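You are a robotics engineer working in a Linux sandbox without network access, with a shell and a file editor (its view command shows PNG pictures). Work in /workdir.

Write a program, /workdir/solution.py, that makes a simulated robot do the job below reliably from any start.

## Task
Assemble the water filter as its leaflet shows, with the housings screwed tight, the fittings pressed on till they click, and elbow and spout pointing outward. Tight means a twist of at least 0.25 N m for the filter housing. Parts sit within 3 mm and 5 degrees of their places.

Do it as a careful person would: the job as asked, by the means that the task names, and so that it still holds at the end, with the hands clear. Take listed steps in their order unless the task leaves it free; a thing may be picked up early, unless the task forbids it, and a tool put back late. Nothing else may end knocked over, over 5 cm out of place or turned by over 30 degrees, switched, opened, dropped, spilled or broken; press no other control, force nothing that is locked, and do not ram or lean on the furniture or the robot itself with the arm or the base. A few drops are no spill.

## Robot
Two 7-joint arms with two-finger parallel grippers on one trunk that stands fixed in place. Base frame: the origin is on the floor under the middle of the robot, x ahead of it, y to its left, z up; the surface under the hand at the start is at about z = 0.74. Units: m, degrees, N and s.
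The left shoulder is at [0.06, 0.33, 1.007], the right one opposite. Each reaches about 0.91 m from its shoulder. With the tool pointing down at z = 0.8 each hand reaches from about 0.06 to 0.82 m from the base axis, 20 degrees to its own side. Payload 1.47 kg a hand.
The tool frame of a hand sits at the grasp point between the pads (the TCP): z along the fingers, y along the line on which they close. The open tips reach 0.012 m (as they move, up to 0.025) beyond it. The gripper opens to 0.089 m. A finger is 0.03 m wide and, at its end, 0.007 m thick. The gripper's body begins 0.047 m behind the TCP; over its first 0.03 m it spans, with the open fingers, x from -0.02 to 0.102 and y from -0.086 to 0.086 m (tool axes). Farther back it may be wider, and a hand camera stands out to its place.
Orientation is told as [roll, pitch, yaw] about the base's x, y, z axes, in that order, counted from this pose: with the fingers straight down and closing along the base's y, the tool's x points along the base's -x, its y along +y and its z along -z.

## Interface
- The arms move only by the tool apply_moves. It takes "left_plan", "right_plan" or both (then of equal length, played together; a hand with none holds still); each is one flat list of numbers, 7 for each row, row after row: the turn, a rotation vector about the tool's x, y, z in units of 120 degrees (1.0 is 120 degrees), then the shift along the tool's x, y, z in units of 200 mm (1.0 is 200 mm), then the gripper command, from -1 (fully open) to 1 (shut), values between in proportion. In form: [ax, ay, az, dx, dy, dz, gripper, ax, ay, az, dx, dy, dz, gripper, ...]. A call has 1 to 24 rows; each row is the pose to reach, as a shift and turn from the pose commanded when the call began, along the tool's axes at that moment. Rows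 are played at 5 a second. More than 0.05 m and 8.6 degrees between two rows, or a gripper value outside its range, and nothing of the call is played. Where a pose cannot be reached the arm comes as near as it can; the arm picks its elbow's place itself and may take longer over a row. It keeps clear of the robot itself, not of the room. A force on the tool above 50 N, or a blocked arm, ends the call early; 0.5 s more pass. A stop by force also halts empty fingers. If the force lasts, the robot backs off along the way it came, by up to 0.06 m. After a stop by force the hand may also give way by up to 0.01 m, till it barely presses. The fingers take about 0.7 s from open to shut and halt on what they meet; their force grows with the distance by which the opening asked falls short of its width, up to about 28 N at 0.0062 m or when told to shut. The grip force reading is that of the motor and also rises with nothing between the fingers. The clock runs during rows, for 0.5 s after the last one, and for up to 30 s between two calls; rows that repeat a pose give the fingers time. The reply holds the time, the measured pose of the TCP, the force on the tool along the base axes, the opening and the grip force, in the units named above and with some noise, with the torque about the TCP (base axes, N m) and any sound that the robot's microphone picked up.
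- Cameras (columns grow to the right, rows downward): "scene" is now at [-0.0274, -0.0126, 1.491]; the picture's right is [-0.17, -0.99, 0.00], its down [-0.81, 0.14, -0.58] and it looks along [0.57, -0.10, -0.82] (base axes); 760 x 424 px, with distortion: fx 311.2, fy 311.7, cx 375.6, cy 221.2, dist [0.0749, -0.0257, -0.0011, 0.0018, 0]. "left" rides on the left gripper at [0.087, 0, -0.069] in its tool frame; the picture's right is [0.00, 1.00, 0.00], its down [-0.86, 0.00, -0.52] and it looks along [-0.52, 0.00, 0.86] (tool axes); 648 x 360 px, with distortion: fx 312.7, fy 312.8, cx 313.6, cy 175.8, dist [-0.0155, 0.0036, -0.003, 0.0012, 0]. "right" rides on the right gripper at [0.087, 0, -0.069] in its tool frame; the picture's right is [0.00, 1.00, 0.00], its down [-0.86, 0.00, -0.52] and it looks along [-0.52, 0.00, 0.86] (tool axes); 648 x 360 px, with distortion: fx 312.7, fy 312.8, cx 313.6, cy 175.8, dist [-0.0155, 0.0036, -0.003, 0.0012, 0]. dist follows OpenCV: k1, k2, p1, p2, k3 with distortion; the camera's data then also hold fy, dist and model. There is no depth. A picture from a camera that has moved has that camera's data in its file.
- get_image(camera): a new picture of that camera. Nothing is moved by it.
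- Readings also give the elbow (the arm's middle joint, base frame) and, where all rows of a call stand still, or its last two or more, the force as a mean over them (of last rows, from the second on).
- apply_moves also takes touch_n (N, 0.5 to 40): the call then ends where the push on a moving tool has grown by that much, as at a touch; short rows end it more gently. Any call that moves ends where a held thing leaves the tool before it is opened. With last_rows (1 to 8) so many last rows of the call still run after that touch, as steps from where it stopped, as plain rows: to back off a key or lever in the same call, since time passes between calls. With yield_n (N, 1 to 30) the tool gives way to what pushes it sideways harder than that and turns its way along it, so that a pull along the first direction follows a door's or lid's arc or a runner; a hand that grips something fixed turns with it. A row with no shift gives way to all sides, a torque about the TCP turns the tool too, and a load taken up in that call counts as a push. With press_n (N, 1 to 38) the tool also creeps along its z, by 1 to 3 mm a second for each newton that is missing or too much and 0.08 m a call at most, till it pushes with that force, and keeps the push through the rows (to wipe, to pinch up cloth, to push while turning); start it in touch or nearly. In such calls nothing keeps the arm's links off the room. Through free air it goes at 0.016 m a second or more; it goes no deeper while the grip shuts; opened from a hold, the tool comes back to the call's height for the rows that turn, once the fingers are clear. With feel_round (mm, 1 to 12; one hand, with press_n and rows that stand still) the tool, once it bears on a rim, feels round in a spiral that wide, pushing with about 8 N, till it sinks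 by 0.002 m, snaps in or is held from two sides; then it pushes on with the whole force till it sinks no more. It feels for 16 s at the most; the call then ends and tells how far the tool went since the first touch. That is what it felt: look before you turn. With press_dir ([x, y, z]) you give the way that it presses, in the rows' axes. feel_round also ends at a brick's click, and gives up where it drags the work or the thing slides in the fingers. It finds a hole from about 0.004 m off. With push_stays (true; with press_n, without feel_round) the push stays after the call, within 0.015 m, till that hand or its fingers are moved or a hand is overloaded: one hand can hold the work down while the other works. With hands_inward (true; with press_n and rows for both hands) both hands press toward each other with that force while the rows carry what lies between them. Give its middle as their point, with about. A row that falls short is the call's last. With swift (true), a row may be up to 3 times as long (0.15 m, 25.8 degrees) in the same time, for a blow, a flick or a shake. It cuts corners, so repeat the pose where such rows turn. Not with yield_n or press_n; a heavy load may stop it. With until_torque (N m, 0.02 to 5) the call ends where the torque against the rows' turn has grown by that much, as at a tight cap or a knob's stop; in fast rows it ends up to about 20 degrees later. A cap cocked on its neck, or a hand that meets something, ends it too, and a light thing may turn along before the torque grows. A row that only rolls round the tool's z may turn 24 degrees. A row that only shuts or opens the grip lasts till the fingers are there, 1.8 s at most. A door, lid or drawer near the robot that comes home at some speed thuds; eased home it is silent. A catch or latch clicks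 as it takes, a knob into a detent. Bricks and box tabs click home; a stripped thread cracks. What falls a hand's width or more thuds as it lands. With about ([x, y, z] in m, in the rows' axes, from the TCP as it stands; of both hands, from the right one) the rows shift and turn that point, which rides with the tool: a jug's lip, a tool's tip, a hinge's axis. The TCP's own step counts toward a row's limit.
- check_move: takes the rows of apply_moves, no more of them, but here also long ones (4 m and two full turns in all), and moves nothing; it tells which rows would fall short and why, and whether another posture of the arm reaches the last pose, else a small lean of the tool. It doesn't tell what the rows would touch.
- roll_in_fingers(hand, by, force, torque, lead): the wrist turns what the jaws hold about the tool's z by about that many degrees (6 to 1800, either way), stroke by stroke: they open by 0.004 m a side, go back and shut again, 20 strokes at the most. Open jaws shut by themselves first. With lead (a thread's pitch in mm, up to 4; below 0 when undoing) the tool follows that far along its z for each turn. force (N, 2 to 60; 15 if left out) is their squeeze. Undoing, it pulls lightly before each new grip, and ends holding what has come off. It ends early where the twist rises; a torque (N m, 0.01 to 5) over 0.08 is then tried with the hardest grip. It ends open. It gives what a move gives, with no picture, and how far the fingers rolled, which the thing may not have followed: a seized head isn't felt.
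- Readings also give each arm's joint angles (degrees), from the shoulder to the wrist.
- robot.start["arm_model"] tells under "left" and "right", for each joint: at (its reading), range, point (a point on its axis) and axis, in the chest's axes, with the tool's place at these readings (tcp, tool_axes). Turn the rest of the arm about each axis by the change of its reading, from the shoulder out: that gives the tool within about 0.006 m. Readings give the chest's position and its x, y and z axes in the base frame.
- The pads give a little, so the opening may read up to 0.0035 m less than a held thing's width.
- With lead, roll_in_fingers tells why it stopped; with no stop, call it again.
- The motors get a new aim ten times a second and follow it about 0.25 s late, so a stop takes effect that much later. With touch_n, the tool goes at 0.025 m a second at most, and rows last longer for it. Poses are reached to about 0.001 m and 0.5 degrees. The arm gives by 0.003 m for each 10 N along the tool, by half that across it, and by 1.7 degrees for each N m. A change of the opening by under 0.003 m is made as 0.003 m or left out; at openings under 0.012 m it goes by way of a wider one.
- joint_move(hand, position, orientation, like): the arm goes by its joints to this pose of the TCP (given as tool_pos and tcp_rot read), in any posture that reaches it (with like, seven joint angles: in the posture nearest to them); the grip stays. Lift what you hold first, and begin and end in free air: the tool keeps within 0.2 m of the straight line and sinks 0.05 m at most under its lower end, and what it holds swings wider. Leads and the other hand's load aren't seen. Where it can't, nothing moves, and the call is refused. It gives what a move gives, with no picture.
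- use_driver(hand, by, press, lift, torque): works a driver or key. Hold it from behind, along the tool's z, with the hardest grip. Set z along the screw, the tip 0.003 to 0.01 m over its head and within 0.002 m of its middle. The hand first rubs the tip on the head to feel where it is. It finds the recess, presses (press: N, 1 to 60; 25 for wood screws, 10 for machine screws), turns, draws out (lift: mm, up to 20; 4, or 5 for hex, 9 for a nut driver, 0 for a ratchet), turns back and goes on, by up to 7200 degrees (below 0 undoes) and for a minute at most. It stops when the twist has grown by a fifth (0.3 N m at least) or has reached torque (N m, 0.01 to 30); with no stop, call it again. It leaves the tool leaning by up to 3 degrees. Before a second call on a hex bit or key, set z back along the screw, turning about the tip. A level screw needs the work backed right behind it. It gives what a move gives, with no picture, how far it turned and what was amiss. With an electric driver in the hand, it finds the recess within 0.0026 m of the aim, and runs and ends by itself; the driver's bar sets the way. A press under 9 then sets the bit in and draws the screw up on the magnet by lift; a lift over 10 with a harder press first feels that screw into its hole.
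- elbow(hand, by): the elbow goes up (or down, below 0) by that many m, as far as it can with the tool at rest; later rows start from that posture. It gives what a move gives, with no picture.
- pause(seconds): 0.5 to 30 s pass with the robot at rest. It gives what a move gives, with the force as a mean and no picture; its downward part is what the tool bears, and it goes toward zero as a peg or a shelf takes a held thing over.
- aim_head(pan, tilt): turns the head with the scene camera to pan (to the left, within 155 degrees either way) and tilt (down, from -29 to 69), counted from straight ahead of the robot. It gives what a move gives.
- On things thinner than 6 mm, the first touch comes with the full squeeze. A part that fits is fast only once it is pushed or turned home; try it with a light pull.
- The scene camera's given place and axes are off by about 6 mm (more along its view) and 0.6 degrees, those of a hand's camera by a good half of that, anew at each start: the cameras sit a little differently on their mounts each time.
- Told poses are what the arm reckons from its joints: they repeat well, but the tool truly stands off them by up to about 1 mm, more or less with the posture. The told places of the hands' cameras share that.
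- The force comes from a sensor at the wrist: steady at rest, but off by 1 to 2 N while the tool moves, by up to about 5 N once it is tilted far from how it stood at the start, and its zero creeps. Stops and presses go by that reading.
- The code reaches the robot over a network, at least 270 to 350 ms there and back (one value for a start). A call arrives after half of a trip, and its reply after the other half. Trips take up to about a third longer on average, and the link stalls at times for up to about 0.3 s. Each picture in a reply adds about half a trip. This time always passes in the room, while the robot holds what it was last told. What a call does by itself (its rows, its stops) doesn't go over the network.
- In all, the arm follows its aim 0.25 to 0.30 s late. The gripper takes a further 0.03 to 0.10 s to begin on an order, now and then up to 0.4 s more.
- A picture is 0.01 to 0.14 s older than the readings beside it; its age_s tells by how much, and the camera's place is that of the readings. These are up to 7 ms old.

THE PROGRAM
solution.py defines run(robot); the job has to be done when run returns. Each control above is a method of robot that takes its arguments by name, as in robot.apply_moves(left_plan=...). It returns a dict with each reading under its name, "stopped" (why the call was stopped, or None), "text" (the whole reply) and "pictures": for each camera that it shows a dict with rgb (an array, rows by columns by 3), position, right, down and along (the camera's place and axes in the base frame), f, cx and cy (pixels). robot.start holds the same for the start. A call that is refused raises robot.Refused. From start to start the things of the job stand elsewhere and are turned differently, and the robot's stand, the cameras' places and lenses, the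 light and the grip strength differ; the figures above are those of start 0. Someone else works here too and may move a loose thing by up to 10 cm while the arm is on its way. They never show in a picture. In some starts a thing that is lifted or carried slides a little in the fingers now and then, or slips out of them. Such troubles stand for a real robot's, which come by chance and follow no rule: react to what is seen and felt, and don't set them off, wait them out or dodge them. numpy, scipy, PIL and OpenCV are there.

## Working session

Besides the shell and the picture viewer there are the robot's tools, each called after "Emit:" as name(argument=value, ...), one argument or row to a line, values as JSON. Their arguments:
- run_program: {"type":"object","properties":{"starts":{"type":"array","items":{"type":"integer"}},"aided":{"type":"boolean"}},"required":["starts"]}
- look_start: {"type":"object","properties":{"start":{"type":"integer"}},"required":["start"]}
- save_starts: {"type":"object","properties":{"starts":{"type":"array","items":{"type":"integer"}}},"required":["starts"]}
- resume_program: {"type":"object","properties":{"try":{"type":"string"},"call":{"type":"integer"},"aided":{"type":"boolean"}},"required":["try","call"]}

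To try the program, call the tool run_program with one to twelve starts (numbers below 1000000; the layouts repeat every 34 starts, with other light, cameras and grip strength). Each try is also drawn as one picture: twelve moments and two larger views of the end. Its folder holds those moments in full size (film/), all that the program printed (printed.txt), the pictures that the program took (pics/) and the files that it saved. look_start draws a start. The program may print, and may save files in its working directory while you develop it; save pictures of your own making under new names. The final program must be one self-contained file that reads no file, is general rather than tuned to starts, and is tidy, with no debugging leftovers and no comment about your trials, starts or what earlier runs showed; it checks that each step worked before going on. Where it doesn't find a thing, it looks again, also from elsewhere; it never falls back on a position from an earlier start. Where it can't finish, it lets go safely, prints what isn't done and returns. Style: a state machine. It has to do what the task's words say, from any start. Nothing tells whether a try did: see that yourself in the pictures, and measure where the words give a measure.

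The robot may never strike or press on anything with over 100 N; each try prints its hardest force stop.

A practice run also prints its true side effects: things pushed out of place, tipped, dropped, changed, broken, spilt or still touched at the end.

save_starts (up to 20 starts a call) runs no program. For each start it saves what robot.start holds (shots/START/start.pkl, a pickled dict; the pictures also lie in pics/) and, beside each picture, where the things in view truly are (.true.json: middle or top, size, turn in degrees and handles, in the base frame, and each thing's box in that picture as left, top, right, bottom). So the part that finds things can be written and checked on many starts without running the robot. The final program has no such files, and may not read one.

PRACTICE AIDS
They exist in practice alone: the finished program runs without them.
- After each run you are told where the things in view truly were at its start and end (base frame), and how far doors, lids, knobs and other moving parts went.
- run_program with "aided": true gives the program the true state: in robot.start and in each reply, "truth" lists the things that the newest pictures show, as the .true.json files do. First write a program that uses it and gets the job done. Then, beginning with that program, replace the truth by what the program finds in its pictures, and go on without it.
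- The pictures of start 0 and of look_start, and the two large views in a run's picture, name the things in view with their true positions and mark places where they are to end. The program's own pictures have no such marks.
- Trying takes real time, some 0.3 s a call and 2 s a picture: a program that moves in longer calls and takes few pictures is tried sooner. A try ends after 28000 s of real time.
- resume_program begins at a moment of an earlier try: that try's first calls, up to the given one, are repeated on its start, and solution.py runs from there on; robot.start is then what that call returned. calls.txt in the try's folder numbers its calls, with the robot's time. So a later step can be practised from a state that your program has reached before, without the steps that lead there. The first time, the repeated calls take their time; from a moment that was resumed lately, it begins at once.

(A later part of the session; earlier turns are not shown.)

```bash
cd /workdir; wc -l src/*; cat src/80_job*
```

```text
    18 src/00_head.py
   115 src/10_geometry.py
   188 src/20_shapes.py
   154 src/30_kinematics.py
   182 src/40_camera.py
   380 src/50_sight.py
   205 src/55_scene.py
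   119 src/60_grasps.py
   280 src/65_planner.py
   176 src/68_tasks.py
   113 src/70_arm.py
   560 src/80_job.py
  2490 total


# --------------------------------------------------------------------------------------------
# The state machine
# --------------------------------------------------------------------------------------------

# For the left arm: the point looked at, the camera's distance, its azimuth and its lean.
OVERVIEWS = [((600, 380), 470, 30, 36), ((570, 370), 440, 82, 33), ((440, 300), 440, 180, 33),
             ((590, 160), 440, -90, 33), ((700, 90), 440, -60, 27)]
MOST_MISHAPS, MOST_VIEWS = 50, 24
EMPTY_WIDTH, SCREW_OPENING, PLUG_TIP = 2.5, 68.0, 102.0
SNUG, TIGHT, TIGHT_ENOUGH = 0.15, 0.5, 0.35  # twists in N m


@dataclass
class Screwing:
    """A housing that is being screwed on: the foot of its axis, the tool's pose at the start of
    a stroke as seen from there, the angle of a stroke, and the angle turned so far."""
    step: Step
    foot: np.ndarray
    grip: np.ndarray
    stroke: float
    turned: float = 0.0
    strokes: int = 0


class Job:
    """Each state is a method that does one thing, checks it, and returns the next state.

    survey -> decide, and from there by one of these ways back to decide:
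        hunt
        inspect
        reach -> grasp -> carry -> align -> insert (-> press) -> release (-> check)
        replan -> carry -> ...
        tamp -> check
        straddle -> stroke <-> tighten -> withdraw
    or at last (give_up ->) finish.  A mishap in any state leads through `recover` to `decide`.
    """

    def __init__(self, robot):
        self.robot, self.arms = robot, [Arm(robot, side) for side in ("left", "right")]
        self.arms[0].other, self.arms[1].other = self.arms[::-1]
        self.views = [View(arm.camera, robot.start["pictures"][arm.side], arm.width) for arm in self.arms]
        self.scene = self.foreman = self.task = self.screwing = None
        self.arm, self.way_out = self.arms[0], None  # the arm at work, and where it can draw back to
        self.as_taken = self.in_hand = None  # the held part's pose in the tool: as gripped, as last seen
        self.idle_force, self.tries = np.zeros(3), 0
        self.seated, self.secured = {}, set()  # the part of each step; those screwed or clicked on
        self.searched, self.rounds, self.mishaps = defaultdict(list), Counter(), 0
        self.inspected = None  # how things stood at the last inspection

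    def run(self, state):
        while state:
            try:
                state = state()
            except (Mishap, self.robot.Refused) as mishap:
                self.mishaps += 1
                print(f"While in '{state.__name__}': {mishap}")
                state = self.recover if self.mishaps < MOST_MISHAPS + 10 else None
        self.report()

    # ---- Helpers

    def is_seated(self, step):
        return step in self.seated and self.seated[step] in self.scene.mounted

    def is_done(self, step):
        return self.is_seated(step) and (step.kind not in ("housing", *FITTINGS) or self.seated[step] in self.secured)

    def open_steps(self):
        """The steps of the earliest stage that is not complete."""
        steps = [step for step in STEPS if not self.is_done(step)]
        return [step for step in steps if step.stage == steps[0].stage]

    def note_seated(self, step, body, sunk=0.0):
        self.scene.mount(body, raised(step.seat, -sunk))
        self.seated[step] = body

    def travel(self, arm, joints, opening=None):
        """Takes an arm to a posture by a free way, with the other arm parked.  The fingers close to
        a new opening before they leave, or open to it when they are there."""
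        if np.abs(arm.other.joints - arm.other.parked).max() > 25 and joints is not arm.parked:
            self.travel(arm.other, arm.other.parked)
        self.arm, self.way_out, opening = arm, None, opening or arm.opening
        arm.set_opening(min(opening, arm.opening))
        spheres, loaded = hand_balls(round(arm.width)), self.scene.held is not None and arm is self.task.arm
        if loaded:
            spheres = np.vstack([spheres, load_balls(self.scene.held.kind, self.in_hand)])
        stretches = Planner(self.scene, arm).stretches(joints, spheres, loaded)
        if stretches is None:
            raise Mishap(f"the {arm.side} arm has no free way")
        for posture, narrow in stretches:
            start = arm.pose
            if not narrow:
                arm.swing_to(posture)
            elif not arm.follow(arm.way_to(posture), touch_n=10):
                self.way_out = start
                raise Mishap(f"the {arm.side} hand met something on its way")
        arm.set_opening(opening)

    def view_of(self, target, distance, earlier):
        """A view of a point from another side than some earlier ones, or None if no hand gets there."""
        for arm in sorted(self.arms, key=lambda arm: span(arm, target)):
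            move = Planner(self.scene, arm).best_view(target, distance, earlier)
            if np.isfinite(move.cost):
                self.travel(arm, move.joints)
                return arm.look()
        return None

    def lose(self, body):
        self.scene.lose(body)
        self.searched[body.kind], self.views = [], []

    def next_lookout(self, kind):
        """The next place at which to look for a missing thing: the hints, then all over the table."""
        searched = self.searched[kind]
        sweep = grid((440, 660), self.scene.table[:, 1].mean() + np.arange(-480, 481, 240), [TABLE + 20])
        sweep = sweep[np.argsort(norm(sweep - searched[0]))] if searched else sweep
        places = [(hint, 70) for hint in self.scene.hints.get(kind, []) if len(searched) < 12] + [(place, 120) for place in sweep]
        return next((place for place, apart in places if all(norm((place - other)[:2]) > apart for other in searched)), None)

    def see_base(self, view, step, *but):
        """The base's pose as a close view of a seat shows it."""
        pose = self.scene.sight_base(view, step.seat, *but)
        if pose is None:
            self.lose(self.scene.base)
            raise Mishap("the base is not where it was")
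        return pose

    def tool_at(self, height):
        """The tool pose that holds the part at a height over its goal."""
        return raised(self.task.goal, height) @ inverse(self.in_hand)

    def height(self):
        """How far the held part is over its goal."""
        return (self.arm.pose @ self.in_hand - self.task.goal)[2] @ (*self.task.body.middle, 1)

    def mind_grip(self):
        if self.arm.width < EMPTY_WIDTH:
            raise Mishap(f"the {self.task.body.kind} slipped out of the fingers")

    # ---- Finding things

    def survey(self):
        """Looks over the table with both hand cameras and builds the model of it."""
        for arm in self.arms:
            arm.other.swing_to(arm.other.parked)
            for (x, y), distance, azimuth, lean in OVERVIEWS:
                arm.swing_to(arm.posture(looking_at((x, arm.sign * y, TABLE), distance, arm.sign * azimuth, lean)))
                self.views.append(arm.look())
        cameras = [arm.camera for arm in self.arms]
        for camera in cameras:
            own = [view for view in self.views if view.camera is camera]
            place_mount(camera, own)
            find_wood(camera, own)
        reconcile(self.views, cameras)
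        for view in self.views:
            view.weigh_colours()
        self.scene = Scene(find_table(self.views))
        self.foreman = Foreman(self.scene, self.arms)
        self.scene.take_stock(self.views)
        return self.decide

    def hunt(self):
        """Looks for a missing thing at one more place, from several sides."""
        kind, target = next((kind, place) for kind in self.scene.missing() if (place := self.next_lookout(kind)) is not None)
        self.searched[kind].append(target)
        for _ in range(3):
            eyes = [view.eye for view in self.views if norm(view.eye - target) < 480]
            if view := self.view_of(target, 420 if kind in FURNISHINGS else 330, eyes):
                self.views = [*self.views[1 - MOST_VIEWS:], view]
        if self.views:
            self.scene.take_stock(self.views)
        return self.decide

    def exposed(self):
        """The steps whose parts stand on the base with nothing yet to hold them."""
        topmost = {tuple(step.seat[:2, 3]): step for step in filter(self.is_seated, STEPS)}
        return [step for step in topmost.values() if step.kind in (*CARTRIDGES, "plug")]

    def inspect(self):
        """Makes sure that the cartridges and plugs are still in place before they are covered."""
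        view, steps = None, self.exposed()
        for step in steps[1:] + steps[:1]:
            body = self.seated[step]
            if view is None or clearness(view, body, self.scene.without(body)) < 1.1:
                view = self.view_of(body.centre, 280, [])
                if view is None:
                    continue
                self.see_base(view, step)
            if not self.scene.confirm(body, view, FREE / 2):
                self.lose(body)
                raise Mishap(f"the {body.kind} has left its seat")
        return self.decide

    # ---- Choosing

    def adopt(self, step):
        """Counts a part as seated if it is seen at the seat of a step."""
        seat = self.foreman.seat(step)
        for body in self.scene.loose():
            if body.kind == step.kind and step.kind not in FITTINGS:
                offset, lean = body.centre - point_of(seat, body.middle), tilt(body.pose)
                sunk = THREAD_DEPTH * (step.kind == "housing")
                if norm(offset[:2]) < 3 and -3 - sunk < offset[2] < 2.5 and min(lean, 180 - lean if step.kind in TWO_ENDED else lean) < 4:
                    self.note_seated(step, body, np.clip(-offset[2], 0, sunk))
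                    return

    def decide(self):
        """Chooses what to do next."""
        def urgency(step):
            nearness = min(span(arm, self.foreman.seat(step)[:3, 3]) for arm in self.arms)
            return len(self.foreman.blockers(step)), step.kind != "spout", nearness

        if self.mishaps >= MOST_MISHAPS:
            return self.give_up
        if self.scene.held:
            return self.replan
        missing = self.scene.missing()
        if any(self.next_lookout(kind) is not None for kind in missing):
            return self.hunt
        if "base" in missing:
            return self.search_again(["base"])
        for step in self.open_steps():
            if not self.is_seated(step):
                self.adopt(step)
        steps = sorted(self.open_steps(), key=urgency, reverse=True)
        if any(map(self.is_seated, steps)):
            return self.straddle
        if steps and steps[0].stage > 3 and self.inspected != (progress := (steps[0].stage, len(self.secured), self.mishaps)):
            self.inspected = progress
            return self.inspect
        # A part that was put on a seat and is missing may still be there.
        ready = [step for step in steps if step not in self.seated or step.kind not in missing]
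        for step in ready:
            if task := self.foreman.tamping(step) or self.foreman.task_for(step):
                self.task = task
                return self.reach if task.plan.pick else self.tamp
        for step in ready:
            if task := self.foreman.making_room(step):
                self.task = task
                return self.reach
        return self.search_again([step.kind for step in steps]) if steps else self.finish

    def search_again(self, kinds):
        """The state that looks afresh for the things of one of some kinds, if that is worth it."""
        for kind in kinds:
            if self.rounds[kind] < 2:
                self.rounds[kind] += 1
                self.searched[kind] = []
                for body in self.scene.loose():
                    if body.kind == kind:
                        self.lose(body)
                return self.decide
        return self.give_up

    def replan(self):
        """Chooses anew where to take the held part."""
        self.tries += 1
        grasp = self.task.plan.grasp._replace(tool=inverse(self.in_hand))
        step = self.task.step if self.scene.all_of("base") else None
        task = self.foreman.task_with(self.task.arm, step, grasp, self.tries)
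        if task is None or self.tries > 8:
            return self.lay_down
        self.task = task
        return self.carry

    # ---- Moving a part

    def reach(self):
        """Brings the hand over the part and makes sure that all is still as planned."""
        arm, body, plan = self.task.arm, self.task.body, self.task.plan
        self.foreman.barred.append(plan.pick.tool)
        self.travel(arm, plan.pick.joints, plan.grasp.opening)
        view, before = arm.look(), body.pose
        gone = [other for other in self.scene.vanished(view) if other is not body]
        gone += [] if self.scene.confirm(body, view, body.freedom * (1, 1, 0.25, 0.3, 0.3, 1)) else [body]
        for other in gone:
            self.lose(other)
        tool = body.pose @ inverse(before) @ plan.pick.tool
        if gone or not within(tool, plan.pick.tool, 6, 7):
            raise Mishap(f"things near the {body.kind} are not where they were")
        self.task.plan = plan._replace(pick=plan.pick._replace(tool=tool))
        return self.grasp

    def grasp(self):
        """Closes the fingers on the part and lifts it.  For a ring the tips go down till they touch."""
        arm, body, plan = self.task.arm, self.task.body, self.task.plan
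        self.way_out, self.views = backed(plan.pick.tool, HOVER), []
        arm.move(self.way_out)
        if body.kind == "ring":
            arm.feel(raised(plan.pick.tool, -3.5), 3)
        elif not arm.feel(plan.pick.tool, 5):
            arm.move(backed(arm.pose, 1))
        if not within(arm.pose, plan.pick.tool, 4.5, 3):
            raise Mishap(f"the hand met something on its way to the {body.kind}")
        arm.set_opening(0)
        if not -3.5 < arm.width - plan.grasp.width < 5:
            width = arm.width
            arm.set_opening(plan.grasp.opening)
            raise Mishap(f"the fingers closed to {width:.0f} mm on the {body.kind}")
        offset = (inverse(arm.pose) @ plan.pick.tool)[:3, 3] * (1, 0, 1)
        self.as_taken = self.in_hand = frame(origin=offset) @ inverse(plan.grasp.tool)
        self.way_out = raised(arm.pose, Planner(self.scene, arm).lift_for(body))
        self.scene.held, self.tries = body, 0
        if not arm.feel(self.way_out, 20):
            self.scene.held, self.way_out = None, backed(plan.pick.tool, HOVER)
            arm.feel(plan.pick.tool, 5)
            arm.set_opening(plan.grasp.opening)
            raise Mishap(f"the {body.kind} does not lift freely")
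        self.mind_grip()
        self.foreman.barred.pop()
        return self.carry

    def carry(self):
        self.travel(self.task.arm, self.task.plan.place.joints)
        self.mind_grip()
        return self.align

    def sight(self, on_base):
        """Looks how the part lies in the hand and where its goal, given on the base, really is."""
        arm, task = self.arm, self.task
        view = arm.look()
        self.mind_grip()
        in_hand, has_slid = self.scene.sight_held(view, arm.pose, self.as_taken)
        if in_hand is not None:
            self.in_hand, self.as_taken = in_hand, in_hand if has_slid else self.as_taken
        task.body.pose = arm.pose @ self.in_hand
        if task.step:
            task.goal = self.see_base(view, task.step, task.body) @ on_base
            if in_hand is None:
                raise Mishap(f"the {task.body.kind} is not seen in the fingers as it was taken")

    def align(self):
        """Lowers the part stop by stop, and by sight brings it exactly over its goal.  A housing
        that bears on the tip of the plug has its closed end down."""
        arm, task = self.arm, self.task
        self.way_out = arm.pose
        on_base = task.step and inverse(self.scene.base.pose) @ task.goal
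        for number, height in enumerate(task.stops):
            if number and not arm.feel(self.tool_at(height), 5):
                if task.body.kind == "housing" and self.height() > PLUG_TIP:
                    self.as_taken = self.in_hand = self.in_hand @ END_FOR_END
                raise Mishap(f"the {task.body.kind} met something over its seat")
            for _ in range(3):
                self.sight(on_base)
                if not within(self.tool_at(height), arm.pose, 14, 10):
                    raise Mishap(f"the {task.body.kind} has shifted in the fingers")
                settled = within(self.tool_at(height), arm.pose, 2.5, 2)
                arm.move(self.tool_at(height))
                if settled:
                    break
        arm.rest()
        self.idle_force, arm.clicked = arm.force, False
        return self.insert

    def insert(self):
        """Lowers the part until it bears, and feels for the way in if that is too soon."""
        arm, task = self.arm, self.task
        if arm.feel(self.tool_at(-3), 4, 1.6 if task.step else 5):
            arm.feel(self.tool_at(-9 if task.step else -25), 4)
        caught = 9 if task.body.kind in FITTINGS else task.slack + 4
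        if task.step and self.height() > caught:
            arm.push_down(10, 4, feel_round=4 + 2 * min(self.tries, 2))
        self.mind_grip()
        if task.step and not -6 < self.height() < caught:
            raise Mishap(f"the {task.body.kind} stops {self.height():.0f} mm over its place")
        return self.press if task.step and task.body.kind in FITTINGS else self.release

    def press(self):
        """Presses a fitting on until it clicks.  With no click heard, a light pull tells."""
        arm = self.arm
        for force in (18, 26, 34):
            if not arm.clicked:
                arm.push_down(force, 10)
        if not arm.clicked:
            arm.unload(self.idle_force)
            if arm.feel(raised(arm.pose, 6), 5):
                raise Mishap(f"the {self.task.body.kind} did not click on")
        self.secured.add(self.task.body)
        return self.release

    def release(self):
        """Lets go and draws back."""
        arm, task = self.arm, self.task
        arm.unload(self.idle_force)
        self.scene.held, task.body.pose = None, task.goal
        task.body.freedom = FLAT if abs(task.goal[2, 2]) > 0.99 else FREE
        if task.step:
            self.note_seated(task.step, task.body)
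        arm.set_opening(round(max(task.plan.grasp.width, arm.width) + LET_GO))
        self.way_out = backed(arm.pose, HOVER)
        arm.move(self.way_out)
        return self.decide if task.step and task.body.kind == "housing" else self.check

    def tamp(self):
        """Frees a ring that is caught on its collar.  One finger presses its high side onto the
        rim and wipes it off; then both go down beside the collar."""
        arm, task = self.task.arm, self.task
        self.travel(arm, task.plan.place.joints, TAMP_OPENING)
        on_base, self.way_out, self.views = inverse(self.scene.base.pose) @ task.plan.place.tool, arm.pose, []
        tool = self.see_base(arm.look(), task.step) @ on_base
        start = tool @ shift(y=TAMP_DRAG * np.sign(tool[:3, 1] @ task.body.pose[:3, 2]))
        arm.move(raised(start, 28))
        arm.feel(raised(start, 9), 2.5, 1.6)
        arm.follow(blend(arm.pose, raised(tool, arm.pose[2, 3] - tool[2, 3] - 0.5), np.linspace(0, 1, 7)[1:]))
        arm.feel(tool, 9, 1.6)
        arm.move(raised(tool, HOVER))
        self.note_seated(task.step, task.body)
        return self.check

    def check(self):
        """Looks whether the part has stayed where it was put.  A ring often catches on its collar."""
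        task, view = self.task, self.arm.look()
        self.way_out = None
        if task.step:
            self.see_base(view, task.step, task.body)
        body, goal, centre = task.body, task.body.pose, task.body.centre
        if task.step and body.kind == "ring":
            seen = self.scene.confirm(body, view, FREE / 2, RING_CAUGHT)
        else:
            seen = self.scene.confirm(body, view, FREE if task.step else body.freedom * (1, 1, 0.25, 0.3, 0.3, 1))
        stayed = norm(body.centre - centre) < (4 if task.step else 10) and angle_between(body.pose[:3, 2], goal[:3, 2]) < 8
        if seen and not stayed and body.kind == "ring":
            self.scene.unmount(body)
        elif body not in self.secured and not (seen and stayed):
            self.lose(body)
            raise Mishap(f"the {body.kind} is not seen where it was put")
        elif task.step:
            self.note_seated(task.step, body)
        return self.decide

    # ---- Screwing a housing tight

    def straddle(self):
        """Brings the open fingers down on both sides of a housing's band."""
        step = next(filter(self.is_seated, self.open_steps()))
        housing, self.views = self.seated[step], []
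        strokes, arm = min(((Planner(self.scene, arm).best_strokes(housing), arm) for arm in self.arms
                            if span(arm, housing.centre) < 860), key=lambda pair: pair[0].cost, default=(NO_MOVE, None))
        if not np.isfinite(strokes.cost):
            return self.give_up
        grip = frame(origin=-housing.pose[:3, 3]) @ strokes.tool
        self.travel(arm, arm.chain.descend(backed(strokes.tool, 40)[None], strokes.joints)[0][0], SCREW_OPENING)
        self.see_base(arm.look(), step)
        self.screwing = Screwing(step, frame(origin=housing.pose[:3, 3]), grip, strokes.angle)
        tool = self.screwing.foot @ grip
        self.way_out = backed(tool, 40)
        arm.move(self.way_out)
        if not arm.feel(tool, 5) and not within(arm.pose, tool, 3, 3):
            raise Mishap("the hand met something on its way to the housing")
        return self.stroke

    def seize(self):
        """Shuts the fingers on the housing's band."""
        self.screwing.strokes += 1
        self.arm.set_opening(0)
        trouble = ("is not between the fingers" if abs(self.arm.width - 56) > 3.5 else
                   "turns without getting tight" if self.screwing.turned > 2400 or self.screwing.strokes > 100 else None)
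        if trouble:
            self.arm.set_opening(SCREW_OPENING)
            self.lose(self.seated[self.screwing.step])
            raise Mishap(f"the housing {trouble}")

    def wind(self, angles, **options):
        """Turns the gripped housing clockwise down its thread.  False if it was stopped."""
        arm, screwing, before = self.arm, self.screwing, self.arm.pose
        room = max(0, screwing.foot[2, 3] - TABLE - screwing.step.seat[2, 3] + THREAD_DEPTH)
        way = shift(z=-np.minimum(THREAD_PITCH * angles / 360, room)) @ turn(Z, -angles)
        unhindered = arm.follow(screwing.foot @ way @ inverse(screwing.foot) @ before, **options)
        motion = arm.pose @ inverse(before)
        angle = 90 - heading(motion @ turn(Z, 90))
        band = point_of(motion @ screwing.foot, (0, 0, 105))
        screwing.foot = shift(*band[:2], screwing.foot[2, 3] - min(THREAD_PITCH * angle / 360, room))
        screwing.turned += angle
        return unhindered

    def turn_back(self):
        """Opens the fingers and takes them round to the start of a stroke."""
        arm, screwing = self.arm, self.screwing
        arm.set_opening(SCREW_OPENING)
        angle = 90 - heading(arm.pose @ inverse(screwing.grip) @ turn(Z, 90))
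        arm.follow(screwing.foot @ turn(Z, np.linspace(-angle, 0, 2 + int(abs(angle) / 8))[1:]) @ screwing.grip)

    def stroke(self):
        """Turns the housing by one stroke of the wrist, or until it resists."""
        self.seize()
        unhindered = self.wind(np.arange(7.5, self.screwing.stroke + 1, 7.5), until_torque=SNUG)
        self.turn_back()
        return self.stroke if unhindered else self.tighten

    def tighten(self):
        """Turns the housing on in small steps, and reads the twist after each with the hand at rest."""
        arm, screwing, twists = self.arm, self.screwing, [0.0]
        arm.rest()
        idle = arm.twist_about(screwing.foot[:3, 3])
        self.seize()
        while twists[-1] < TIGHT and len(twists) < 16:
            self.wind(np.full(2, 2.0))
            twists.append(arm.twist_about(screwing.foot[:3, 3]) - idle)
        if max(twists) > TIGHT_ENOUGH and twists[-1] > SNUG:
            return self.withdraw
        self.turn_back()
        return self.tighten if twists[-1] > SNUG else self.stroke

    def withdraw(self):
        """Lets go of a tight housing and notes where the base has come to stand."""
        arm, step = self.arm, self.screwing.step
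        self.secured.add(self.seated[step])
        self.note_seated(step, self.seated[step], THREAD_DEPTH)
        arm.set_opening(SCREW_OPENING)
        self.way_out = backed(arm.pose, 40)
        arm.move(self.way_out)
        self.see_base(arm.look(), step)
        return self.decide

    # ---- Trouble, and the end

    def recover(self):
        """Gets the hand into free air after a mishap, and notes if it has lost its part."""
        arm, held = self.arm, self.scene and self.scene.held
        arm.rest(1.5)
        if held and arm.width < EMPTY_WIDTH:
            self.scene.held, held.pose = None, arm.pose @ self.in_hand
            self.lose(held)
            self.scene.hints[held.kind] = [np.r_[held.centre[:2], TABLE + 30]]
        elif not held and arm.opening == 0 and arm.width > EMPTY_WIDTH:
            arm.set_opening(min(FULL_OPENING, round(arm.width + LET_GO)))
        if self.way_out is not None:
            way_out, self.way_out = self.way_out, None
            arm.move(way_out)
        return self.decide if self.scene else self.survey

    def lay_down(self):
        """Lowers the held part gently just where it is, and lets go."""
        arm, held = self.task.arm, self.scene.held
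        arm.feel(raised(arm.pose, TABLE - arm.pose[2, 3]), 4)
        arm.set_opening(min(FULL_OPENING, round(arm.width + LET_GO)))
        self.scene.held, held.pose, self.way_out = None, arm.pose @ self.in_hand, backed(arm.pose, HOVER)
        self.lose(held)
        arm.move(self.way_out)
        return self.decide

    def give_up(self):
        return self.lay_down if self.scene.held else self.finish

    def finish(self):
        """Takes both hands clear of the work."""
        for arm in (self.arm, self.arm.other):
            if np.abs(arm.joints - arm.parked).max() > 25:
                self.travel(arm, arm.parked)

    def report(self):
        undone = [f"{step.kind} (stage {step.stage})" for step in STEPS if not self.is_done(step)]
        print("Not done: " + ", ".join(undone) if undone else "The filter is assembled.")


def run(robot):
    job = Job(robot)
    job.run(job.survey)
```

```bash
cd /workdir; cat src/55_scene* src/60_grasps*
```

```text
# --------------------------------------------------------------------------------------------
# The model of the table
# --------------------------------------------------------------------------------------------

# What there is, in the order in which it is best looked for, and the edge support that proves it.
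STOCK = {"base": (1, 0.37), "leaflet": (1, 0.33), "spout board": (1, 0.33), "ring board": (1, 0.33),
         "ring": (3, 0.6), "plug": (3, 0.56), "resin": (1, 0.6), "sediment": (1, 0.62), "carbon": (1, 0.58),
         "spout": (1, 0.3), "housing": (3, 0.34), "knob": (1, 0.64), "gauge": (1, 0.66), "elbow": (1, 0.6)}
SOUGHT_AS = {"leaflet": SHAPES["leaflet"][:1], "ring board": SHAPES["spout board"]}


class Scene:
    """Where everything is.  `mounted` holds the parts on the base with their poses on it, and
    `held` the part in a hand.  `hints` are places where missing things may be, `last_seen` their
    former poses, and a base that is missing stays an obstacle as a `ghost`."""

    def __init__(self, table):
        self.table, self.bodies, self.mounted, self.held = table, [], {}, None
        self.hints, self.ghosts, self.last_seen = {}, [], {}

    def all_of(self, kind):
        return [body for body in self.bodies if body.kind == kind]

    def loose(self):
        return [body for body in self.without(*self.mounted) if body.kind not in FURNISHINGS]

    def without(self, *bodies):
        """What stands on the table, but for some bodies."""
        gone = (self.held, *bodies, *(() if self.all_of("base") else self.mounted))
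        return [body for body in self.bodies if body not in gone]

    def obstacles(self):
        return [*self.without(), *self.ghosts]

    def missing(self):
        return [kind for kind, (count, _) in STOCK.items() if len(self.all_of(kind)) < count]

    @property
    def base(self):
        return self.all_of("base")[0]

    def assembly(self, pose, *but):
        """The base at some pose with the parts on it, as one body."""
        return Body("base", pose, SHAPES["base"] + [solid._replace(pose=seat @ solid.pose) for body, seat in self.mounted.items()
                                                    for solid in body.solids if body not in but])

    def move_base(self, pose):
        self.base.pose = shift(*pose[:2, 3], TABLE) @ turn(Z, heading(pose))
        for body, seat in self.mounted.items():
            body.pose = self.base.pose @ seat

    def mount(self, body, seat):
        self.mounted[body], body.pose, body.freedom = seat, self.base.pose @ seat, FLAT

    def unmount(self, body):
        self.mounted.pop(body, None)
        body.freedom = FREE

    def lose(self, body):
        """Takes a thing that is not where it was thought to be out of the model."""
        if body.kind == "base":
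            self.ghosts = [self.assembly(body.pose)]
        for board in self.all_of("spout board") if body.kind == "spout" else []:
            self.lose(board)
        self.bodies.remove(body)
        self.mounted.pop(body, None)
        self.hints[body.kind] = [body.centre, *self.hints.get(body.kind, [])]
        self.last_seen[body.kind] = body.pose

    def evidence(self, views, *unknown):
        return [Evidence(view, self.table, self.without(*unknown)) for view in views]

    def could_rest(self, body):
        """Whether a thing has room where it is sighted, and something to rest on.  What seems to
        be in or under the leaning leaflet is one of its drawings."""
        if any(leaflet.hides(body.centre + 500 * Z, body.centre[None] - 10 * Z)[0] for leaflet in self.all_of("leaflet")):
            return body.kind in FURNISHINGS
        points = moved(body.pose, body.skin)
        gaps = [other.gap(points) for other in self.without() if other.kind != "leaflet"]
        return all(np.mean(gap < -4) < 0.15 for gap in gaps) and np.min([points[:, 2] - TABLE, *gaps]) < 10

    def sightings(self, kind, views):
        """Sightings of a thing of this kind that is not in the model yet, likeliest first."""
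        evidence, known = self.evidence(views), self.without()
        if kind in FURNISHINGS:
            shape = self.assembly(np.eye(4)) if kind == "base" else Body(kind, np.eye(4), SOUGHT_AS.get(kind))
            yield search_furnishing(shape, evidence, self.table, known)
            return
        if kind == "spout" and self.all_of("spout board"):
            yield search_holder(self.all_of("spout board")[0], evidence, known)
        for spots in coloured_places(Body(kind, np.eye(4)), evidence, self.table, 5):
            yield search_place(kind, spots, evidence, known, self.last_seen.get(kind))

    def add(self, body):
        if "board" in body.kind:
            body = Body("ring board" if body.centre[1] > np.mean(self.table[:, 1]) else "spout board", body.pose)
        elif body.kind in FURNISHINGS:
            body = Body(body.kind, body.pose)
        if body.kind == "ring" and tilt(body.pose) > 90:
            body.pose = turned_about(body.pose, turn(body.pose[:3, 0], 180), body.centre)
        self.bodies.append(body)
        if body.kind == "base":
            self.ghosts = []
            self.move_base(body.pose)

    def find(self, kind, views):
        """Adds one more thing of a kind, if the views show it.  Otherwise notes the best hints."""
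        doubtful = []
        for found in self.sightings(kind, views):
            seen_enough = kind in FURNISHINGS or coverage(found.body, views, self.without()) > 1.5
            if found.support > STOCK[kind][1] and found.match > 0.2 and seen_enough and self.could_rest(found.body):
                self.add(found.body)
                return True
            doubtful.append((found.match * found.support, found.body.centre))
        self.hints[kind] = [centre for worth, centre in sorted(doubtful, key=lambda one: -one[0]) if worth > 0.08]
        return False

    def take_stock(self, views):
        """Looks for what is missing; each find explains some pixels and so helps the next."""
        tried = {}
        while todo := [kind for kind in self.missing() if tried.get(kind) != len(self.bodies)]:
            kind = min(todo, key=lambda kind: kind in tried and kind not in FURNISHINGS or tried.get(kind, 0) / 100)
            if not self.find(kind, views):
                tried[kind] = len(self.bodies)

    def confirm(self, body, view, freedom, mishaps=()):
        """Fits a part to a close view: tightly and loosely from its pose, and from what some mishaps
        would make of that.  False if the view does not show it near its place."""
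        def fit(change, share, spans, bonus=0.0):
            one = sighting(body.at(body.pose @ change, share * freedom), evidence, others, spans)
            return one._replace(merit=one.support + 0.25 * one.match + bonus)

        evidence, others, still = self.evidence([view], body), self.without(body), np.eye(4)
        found = max(fit(still, 0.3, (5, 3, 2), 0.04), fit(still, 1, (9, 4, 2)),
                    *(fit(change, 1, (5, 3, 2)) for change in mishaps), key=lambda one: one.merit)
        there = found.support > 0.72 * STOCK[body.kind][1] and found.match > -0.15
        if there:
            body.pose = found.body.pose
        return there

    def vanished(self, view):
        """The loose parts whose places a view shows well, but empty."""
        return [body for body in self.loose() if clearness(view, body, self.without(body)) > 1.3 and body.kind != "spout"
                and colour_match(body, self.evidence([view], body))[0] < -0.3]

    def sight_base(self, view, seat, *but):
        """Fits the base to a close view of a seat.  Returns the base's pose as the view shows it,
        which shares the camera's errors with all else in that view, or None if it is not there."""
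        whole = self.assembly(self.base.pose, *but)
        others = [*self.without(self.base, *self.mounted), *but]
        if len(outline_in_view(whole, view, others)[0]) < 40:
            return whole.pose
        before = (whole.pose @ seat)[:3, 3]
        if fit_edges(whole, [view], others, (3, 3, 1, 0.25, 0.25, 1), (9, 4, 2), frame(origin=before)) < 0.36:
            return None
        seen = (whole.pose @ seat)[:3, 3]
        ray = unit(seen - view.eye)
        level = seen + ray * (before[2] - seen[2]) * ray[2] / max(ray[2] ** 2, 0.15)
        self.move_base(frame(origin=level) @ turn(Z, heading(whole.pose)) @ frame(origin=-seat[:3, 3]))
        return whole.pose

    def sight_held(self, view, tool, in_hand):
        """Fits the held part to a view from its hand.  Returns its pose in the hand, or None, and
        whether it has slid from where it was thought to be."""
        grip = tool @ shift(z=tip_depth(view.opening) - 8)
        loose = 3.0 * np.abs(in_hand[:3, 2]) * (self.held.kind == "elbow") + 2.0 * X * (self.held.kind == "ring")

        def fit(swung, spread, spans):
            trial = self.held.at(grip @ turn(Y, swung) @ inverse(grip) @ tool @ in_hand)
            return fit_edges(trial, [view], [], spread + np.r_[0, 0, 0, loose], spans, grip, 12), inverse(tool) @ trial.pose

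        if len(outline_in_view(self.held.at(tool @ in_hand), view, [])[0]) < 20:
            return in_hand, False
        firm = fit(0, (1.5, 0.7, 1.2, 0.7, 1.5, 0.7), (5, 3, 2))
        slid = fit(0, (6, 0.8, 6, 1.5, 8, 1.5), (16, 6, 3))
        if max(firm[0], slid[0]) < 0.5:
            slid = max(slid, *(fit(swung, (6, 0.8, 6, 1.5, 8, 1.5), (16, 6, 3)) for swung in (-60, -40, -20, 20, 40, 60)),
                       key=lambda one: one[0])
        has_slid = slid[0] > firm[0] + 0.06
        support, pose = slid if has_slid else firm
        return pose if support > 0.36 else None, has_slid

    def free_places(self, body, stance):
        """Poses of a part in a stance on level ground all over the work's part of the table, by
        spot and heading, and the room around the part in each."""
        corner = np.array([self.table[0, 0], self.table[:, 1].mean() - 600])
        cells = grid(corner[0] + np.arange(0, 550, 5), corner[1] + np.arange(0, 1200, 5), [TABLE])
        ground = ground_under(cells, self.obstacles()).reshape(110, 240)
        taken = (ground > TABLE + 10) | (np.abs(cells[:, 1] - self.table[:, 1].mean()) > np.ptp(self.table[:, 1]) / 2 - 20).reshape(110, 240)
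        taken[[0, -1]], taken[:, [0, -1]] = True, True

        def cell_of(points):
            return tuple(np.moveaxis(np.clip(np.rint((points[..., :2] - corner) / 5), 0, (109, 239)).astype(int), -1, 0))

        for other in self.without(body):
            points = moved(other.pose, other.skin)
            taken[cell_of(points[points[:, 2] > TABLE + (10 if other.kind in FURNISHINGS else 0)])] = True
        spots = cells.reshape(110, 240, 3)[8:-8:4, 8:-8:4].reshape(-1, 3)
        footprint = moved(stance, body.skin[::len(body.skin) // 40 | 1]) * 1.15
        under = cell_of(spots[:, None, None] + footprint)
        room = np.where(np.ptp(ground[under], axis=-1) < 0.5, 5 * ndimage.distance_transform_edt(~taken)[under].min(-1), 0)
        spots[:, 2] = ground[cell_of(spots)]
        return frame(origin=spots[:, None]) @ stance, room


# --------------------------------------------------------------------------------------------
# Ways to hold each part, and the places where the parts belong
# --------------------------------------------------------------------------------------------

# A hold is a line on the part that comes between the pads.  `sides` are the turns of the tool, from
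# pointing down the part's axis, at which the pads fit it.  A round part needs just one of them.
Hold = namedtuple("Hold", "start end width sides cost")
Grasp = namedtuple("Grasp", "tool width opening cost")  # the tool's pose in the frame of the part

HOVER = 60.0  # how far the hand stands back before and after a grasp
ROUND, FLANKS, FRONTS, ENDS = turn(Z, [0]), turn(Z, [0, 180]), turn(Z, [90, 270]), turn(X, [90, 270])
ALL_SIDES = turn(Z, np.arange(0, 360, 45))
CARTRIDGE_HOLDS = [Hold((0, 0, 0), (0, 0, 100), 37.6, ROUND, 0)]
HOLDS = {
    "sediment": CARTRIDGE_HOLDS, "carbon": CARTRIDGE_HOLDS, "resin": CARTRIDGE_HOLDS,
    "plug": [Hold((0, 0, 16.2), (0, 0, 30), 15.5, ROUND, 0), Hold((0, 0, 11), (0, 0, 17), 35.4, ROUND, 2)],
    "housing": [Hold((0, 0, 95), (0, 0, 116), 56, ROUND, 0), Hold((0, 0, 15), (0, 0, 93), 52, ROUND, 1)],
    "gauge": [Hold((0, 0, 21), (0, 0, 34), 34, ROUND, 0)],
    "knob": [Hold((0, 0, 0), (0, 0, 24), 27.5, ROUND, 0)],
    "elbow": [Hold((0, 0, 0), (0, 0, 32), 20, FLANKS, 0), Hold((12, 0, 16), (12, 0, 30), 44, FRONTS, 0.5),
              Hold((-8, 0, 16), (8, 0, 16), 32, ENDS, 1)],
    "spout": [Hold((0, 0, 112), (6, 0, 156), 12, FLANKS, 0), Hold((0, 0, 72), (0, 0, 135), 12, ALL_SIDES, 1.5)],
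}


@dataclass(eq=False)
class Step:
    """A part of the leaflet's stage, and its pose on the base.  The hand stops at some heights
    over that pose to look, and may let go where no more than `slack` is left to drop."""
    stage: int
    kind: str
    seat: np.ndarray
    stops: tuple
    slack: float = 0.0


STEPS = [
    *[Step(2, "ring", shift(*at, BASE_TOP), (46, 30), 21) for at in COLLARS],
    *[Step(3, kind, shift(*at, BASE_TOP), (50, 32)) for kind, at in zip(CARTRIDGES, COLLARS)],
    *[Step(4, "plug", shift(*at, BASE_TOP + 88), (36, 18), 4) for at in COLLARS],
    *[Step(5, "housing", shift(*at, BASE_TOP + 11), (125, 20)) for at in COLLARS],
    *[Step(6, kind, shift(*STUDS[kind], BASE_TOP), (38, 20)) for kind in ("gauge", "knob")],
    Step(7, "elbow", shift(*STUDS["elbow"], BASE_TOP) @ turn(Z, 180), (38, 20)),
    Step(7, "spout", shift(*STUDS["spout"], BASE_TOP), (38, 20)),
]
FITTINGS = tuple(STUDS)
THREAD_DEPTH, THREAD_PITCH = 6.0, 2.0
END_FOR_END = shift(z=124) @ turn(X, 180)  # turns a housing over
TAMP_OPENING, TAMP_DRAG = 49, 6.0
RING_CAUGHT = [turn(Z, azimuth) @ shift(z=13.5) @ turn(X, lean) @ shift(z=-2.7) for azimuth in range(0, 360, 60) for lean in (13.5, 23)]


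def ring_grasps():
    """The soft ring is taken by its wall, so that it stays round.  The hand may lean outward
    about the edge of the inner finger."""
    tool = shift(y=4.6, z=tip_depth(9)) @ TOOL_DOWN
    return [Grasp(shift(y=18.4, z=1) @ turn(X, -lean) @ tool @ turn(Z, roll), 9, opening, cost + lean / 16)
            for lean in (0, 8, 16) for roll in (0, 180) for opening, cost in ((18, 0), (15, 1))]


@functools.cache
def grasps_of(kind):
    """All grasps that put enough of a hold between the pads, leave the rest of the part free, and
    let the fingers be drawn clear of it."""
    if kind == "ring":
        return ring_grasps()
    body, found = Body(kind, np.eye(4)), []
    points = np.vstack([skin(solid, 3) for solid in body.solids])
    for hold in HOLDS[kind]:
        length, tip = int(norm(np.subtract(hold.end, hold.start))), tip_depth(hold.width)
        line = np.linspace(hold.start, hold.end, length + 1)
        anchors = line[[length // 2]] if length < 25 else line[np.linspace(8, length - 8, 1 + length // 16).astype(int)]
        for anchor, side, lean, across, depth in itertools.product(anchors, hold.sides, range(-165, 181, 15),
                                                                   (0, -6, 6, -11, 11), (1.5, 4, 7, 11, 17)):
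            tool = frame(origin=anchor) @ side @ turn(Y, lean) @ TOOL_DOWN @ shift(-across, 0, depth - tip)
            x, _, z = moved(inverse(tool), line).T
            contact = np.count_nonzero((np.abs(x) < 13.5) & (z < tip - 1.5) & (z > tip - 34))
            x, y, z = moved(inverse(tool), points).T
            fouled = np.any((np.abs(x) < 16.5) & ((z < tip + 1.5) & (np.abs(y) > hold.width / 2 + 0.6) | (z < 30 - HOVER)))
            if contact > 5 and not fouled and body.ball_gaps(placed_balls(tool, palm_balls(hold.width + 6)), 1).min() > 0:
                cost = hold.cost + 14 / min(contact, 26) + abs(across) / 16 + 1.5 / depth
                found += [Grasp(tool, hold.width, hold.width + 20, cost), Grasp(tool, hold.width, hold.width + 10, cost + 1)]
    return found


def seat_spins(kind):
    """The turns in which a part may go to its place."""
    spins = turn(Z, np.zeros(1) if kind in SIDED else np.arange(0, 360, 15))
    if kind in CARTRIDGES:
        return np.concatenate([spins, spins @ shift(z=2 * Body(kind, np.eye(4)).middle[2]) @ turn(X, 180)])
    return spins


def lowered(body, poses):
    """Poses shifted so that the body's middle is over the origin and its lowest point at zero."""
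    poses = frame(origin=-point_of(poses, body.middle)) @ poses
    return raised(poses, -moved(poses, body.skin)[..., 2].min(1))


def stances(body):
    """The ways in which a part can rest, the most upright first, each as a stack of lowered poses
    that differ in heading."""
    for lean in sorted({lean for lean in REST_TILTS.get(body.kind, (0, 90)) if lean <= 90}):
        poses = turn(Y, lean) @ turn(Z, (0,) if lean == 0 else (90, 270) if body.kind in SIDED else (0, 180))
        if lean == 0 and body.kind in CARTRIDGES:
            poses = np.concatenate([poses, turn(X, 180) @ poses])
        yield lowered(body, (turn(Z, np.arange(0, 360, 30))[:, None] @ poses).reshape(-1, 4, 4))


def rest_slack(kind):
    """How far over the table a part may be when the fingers that set it down touch first."""
    return 8.0 if kind == "ring" else 1.5


def load_balls(kind, in_hand):
    """A held part as balls in the frame of the tool."""
    return balls(moved(in_hand, np.vstack([skin(solid, 12) for solid in SHAPES[kind]])), 2)
```

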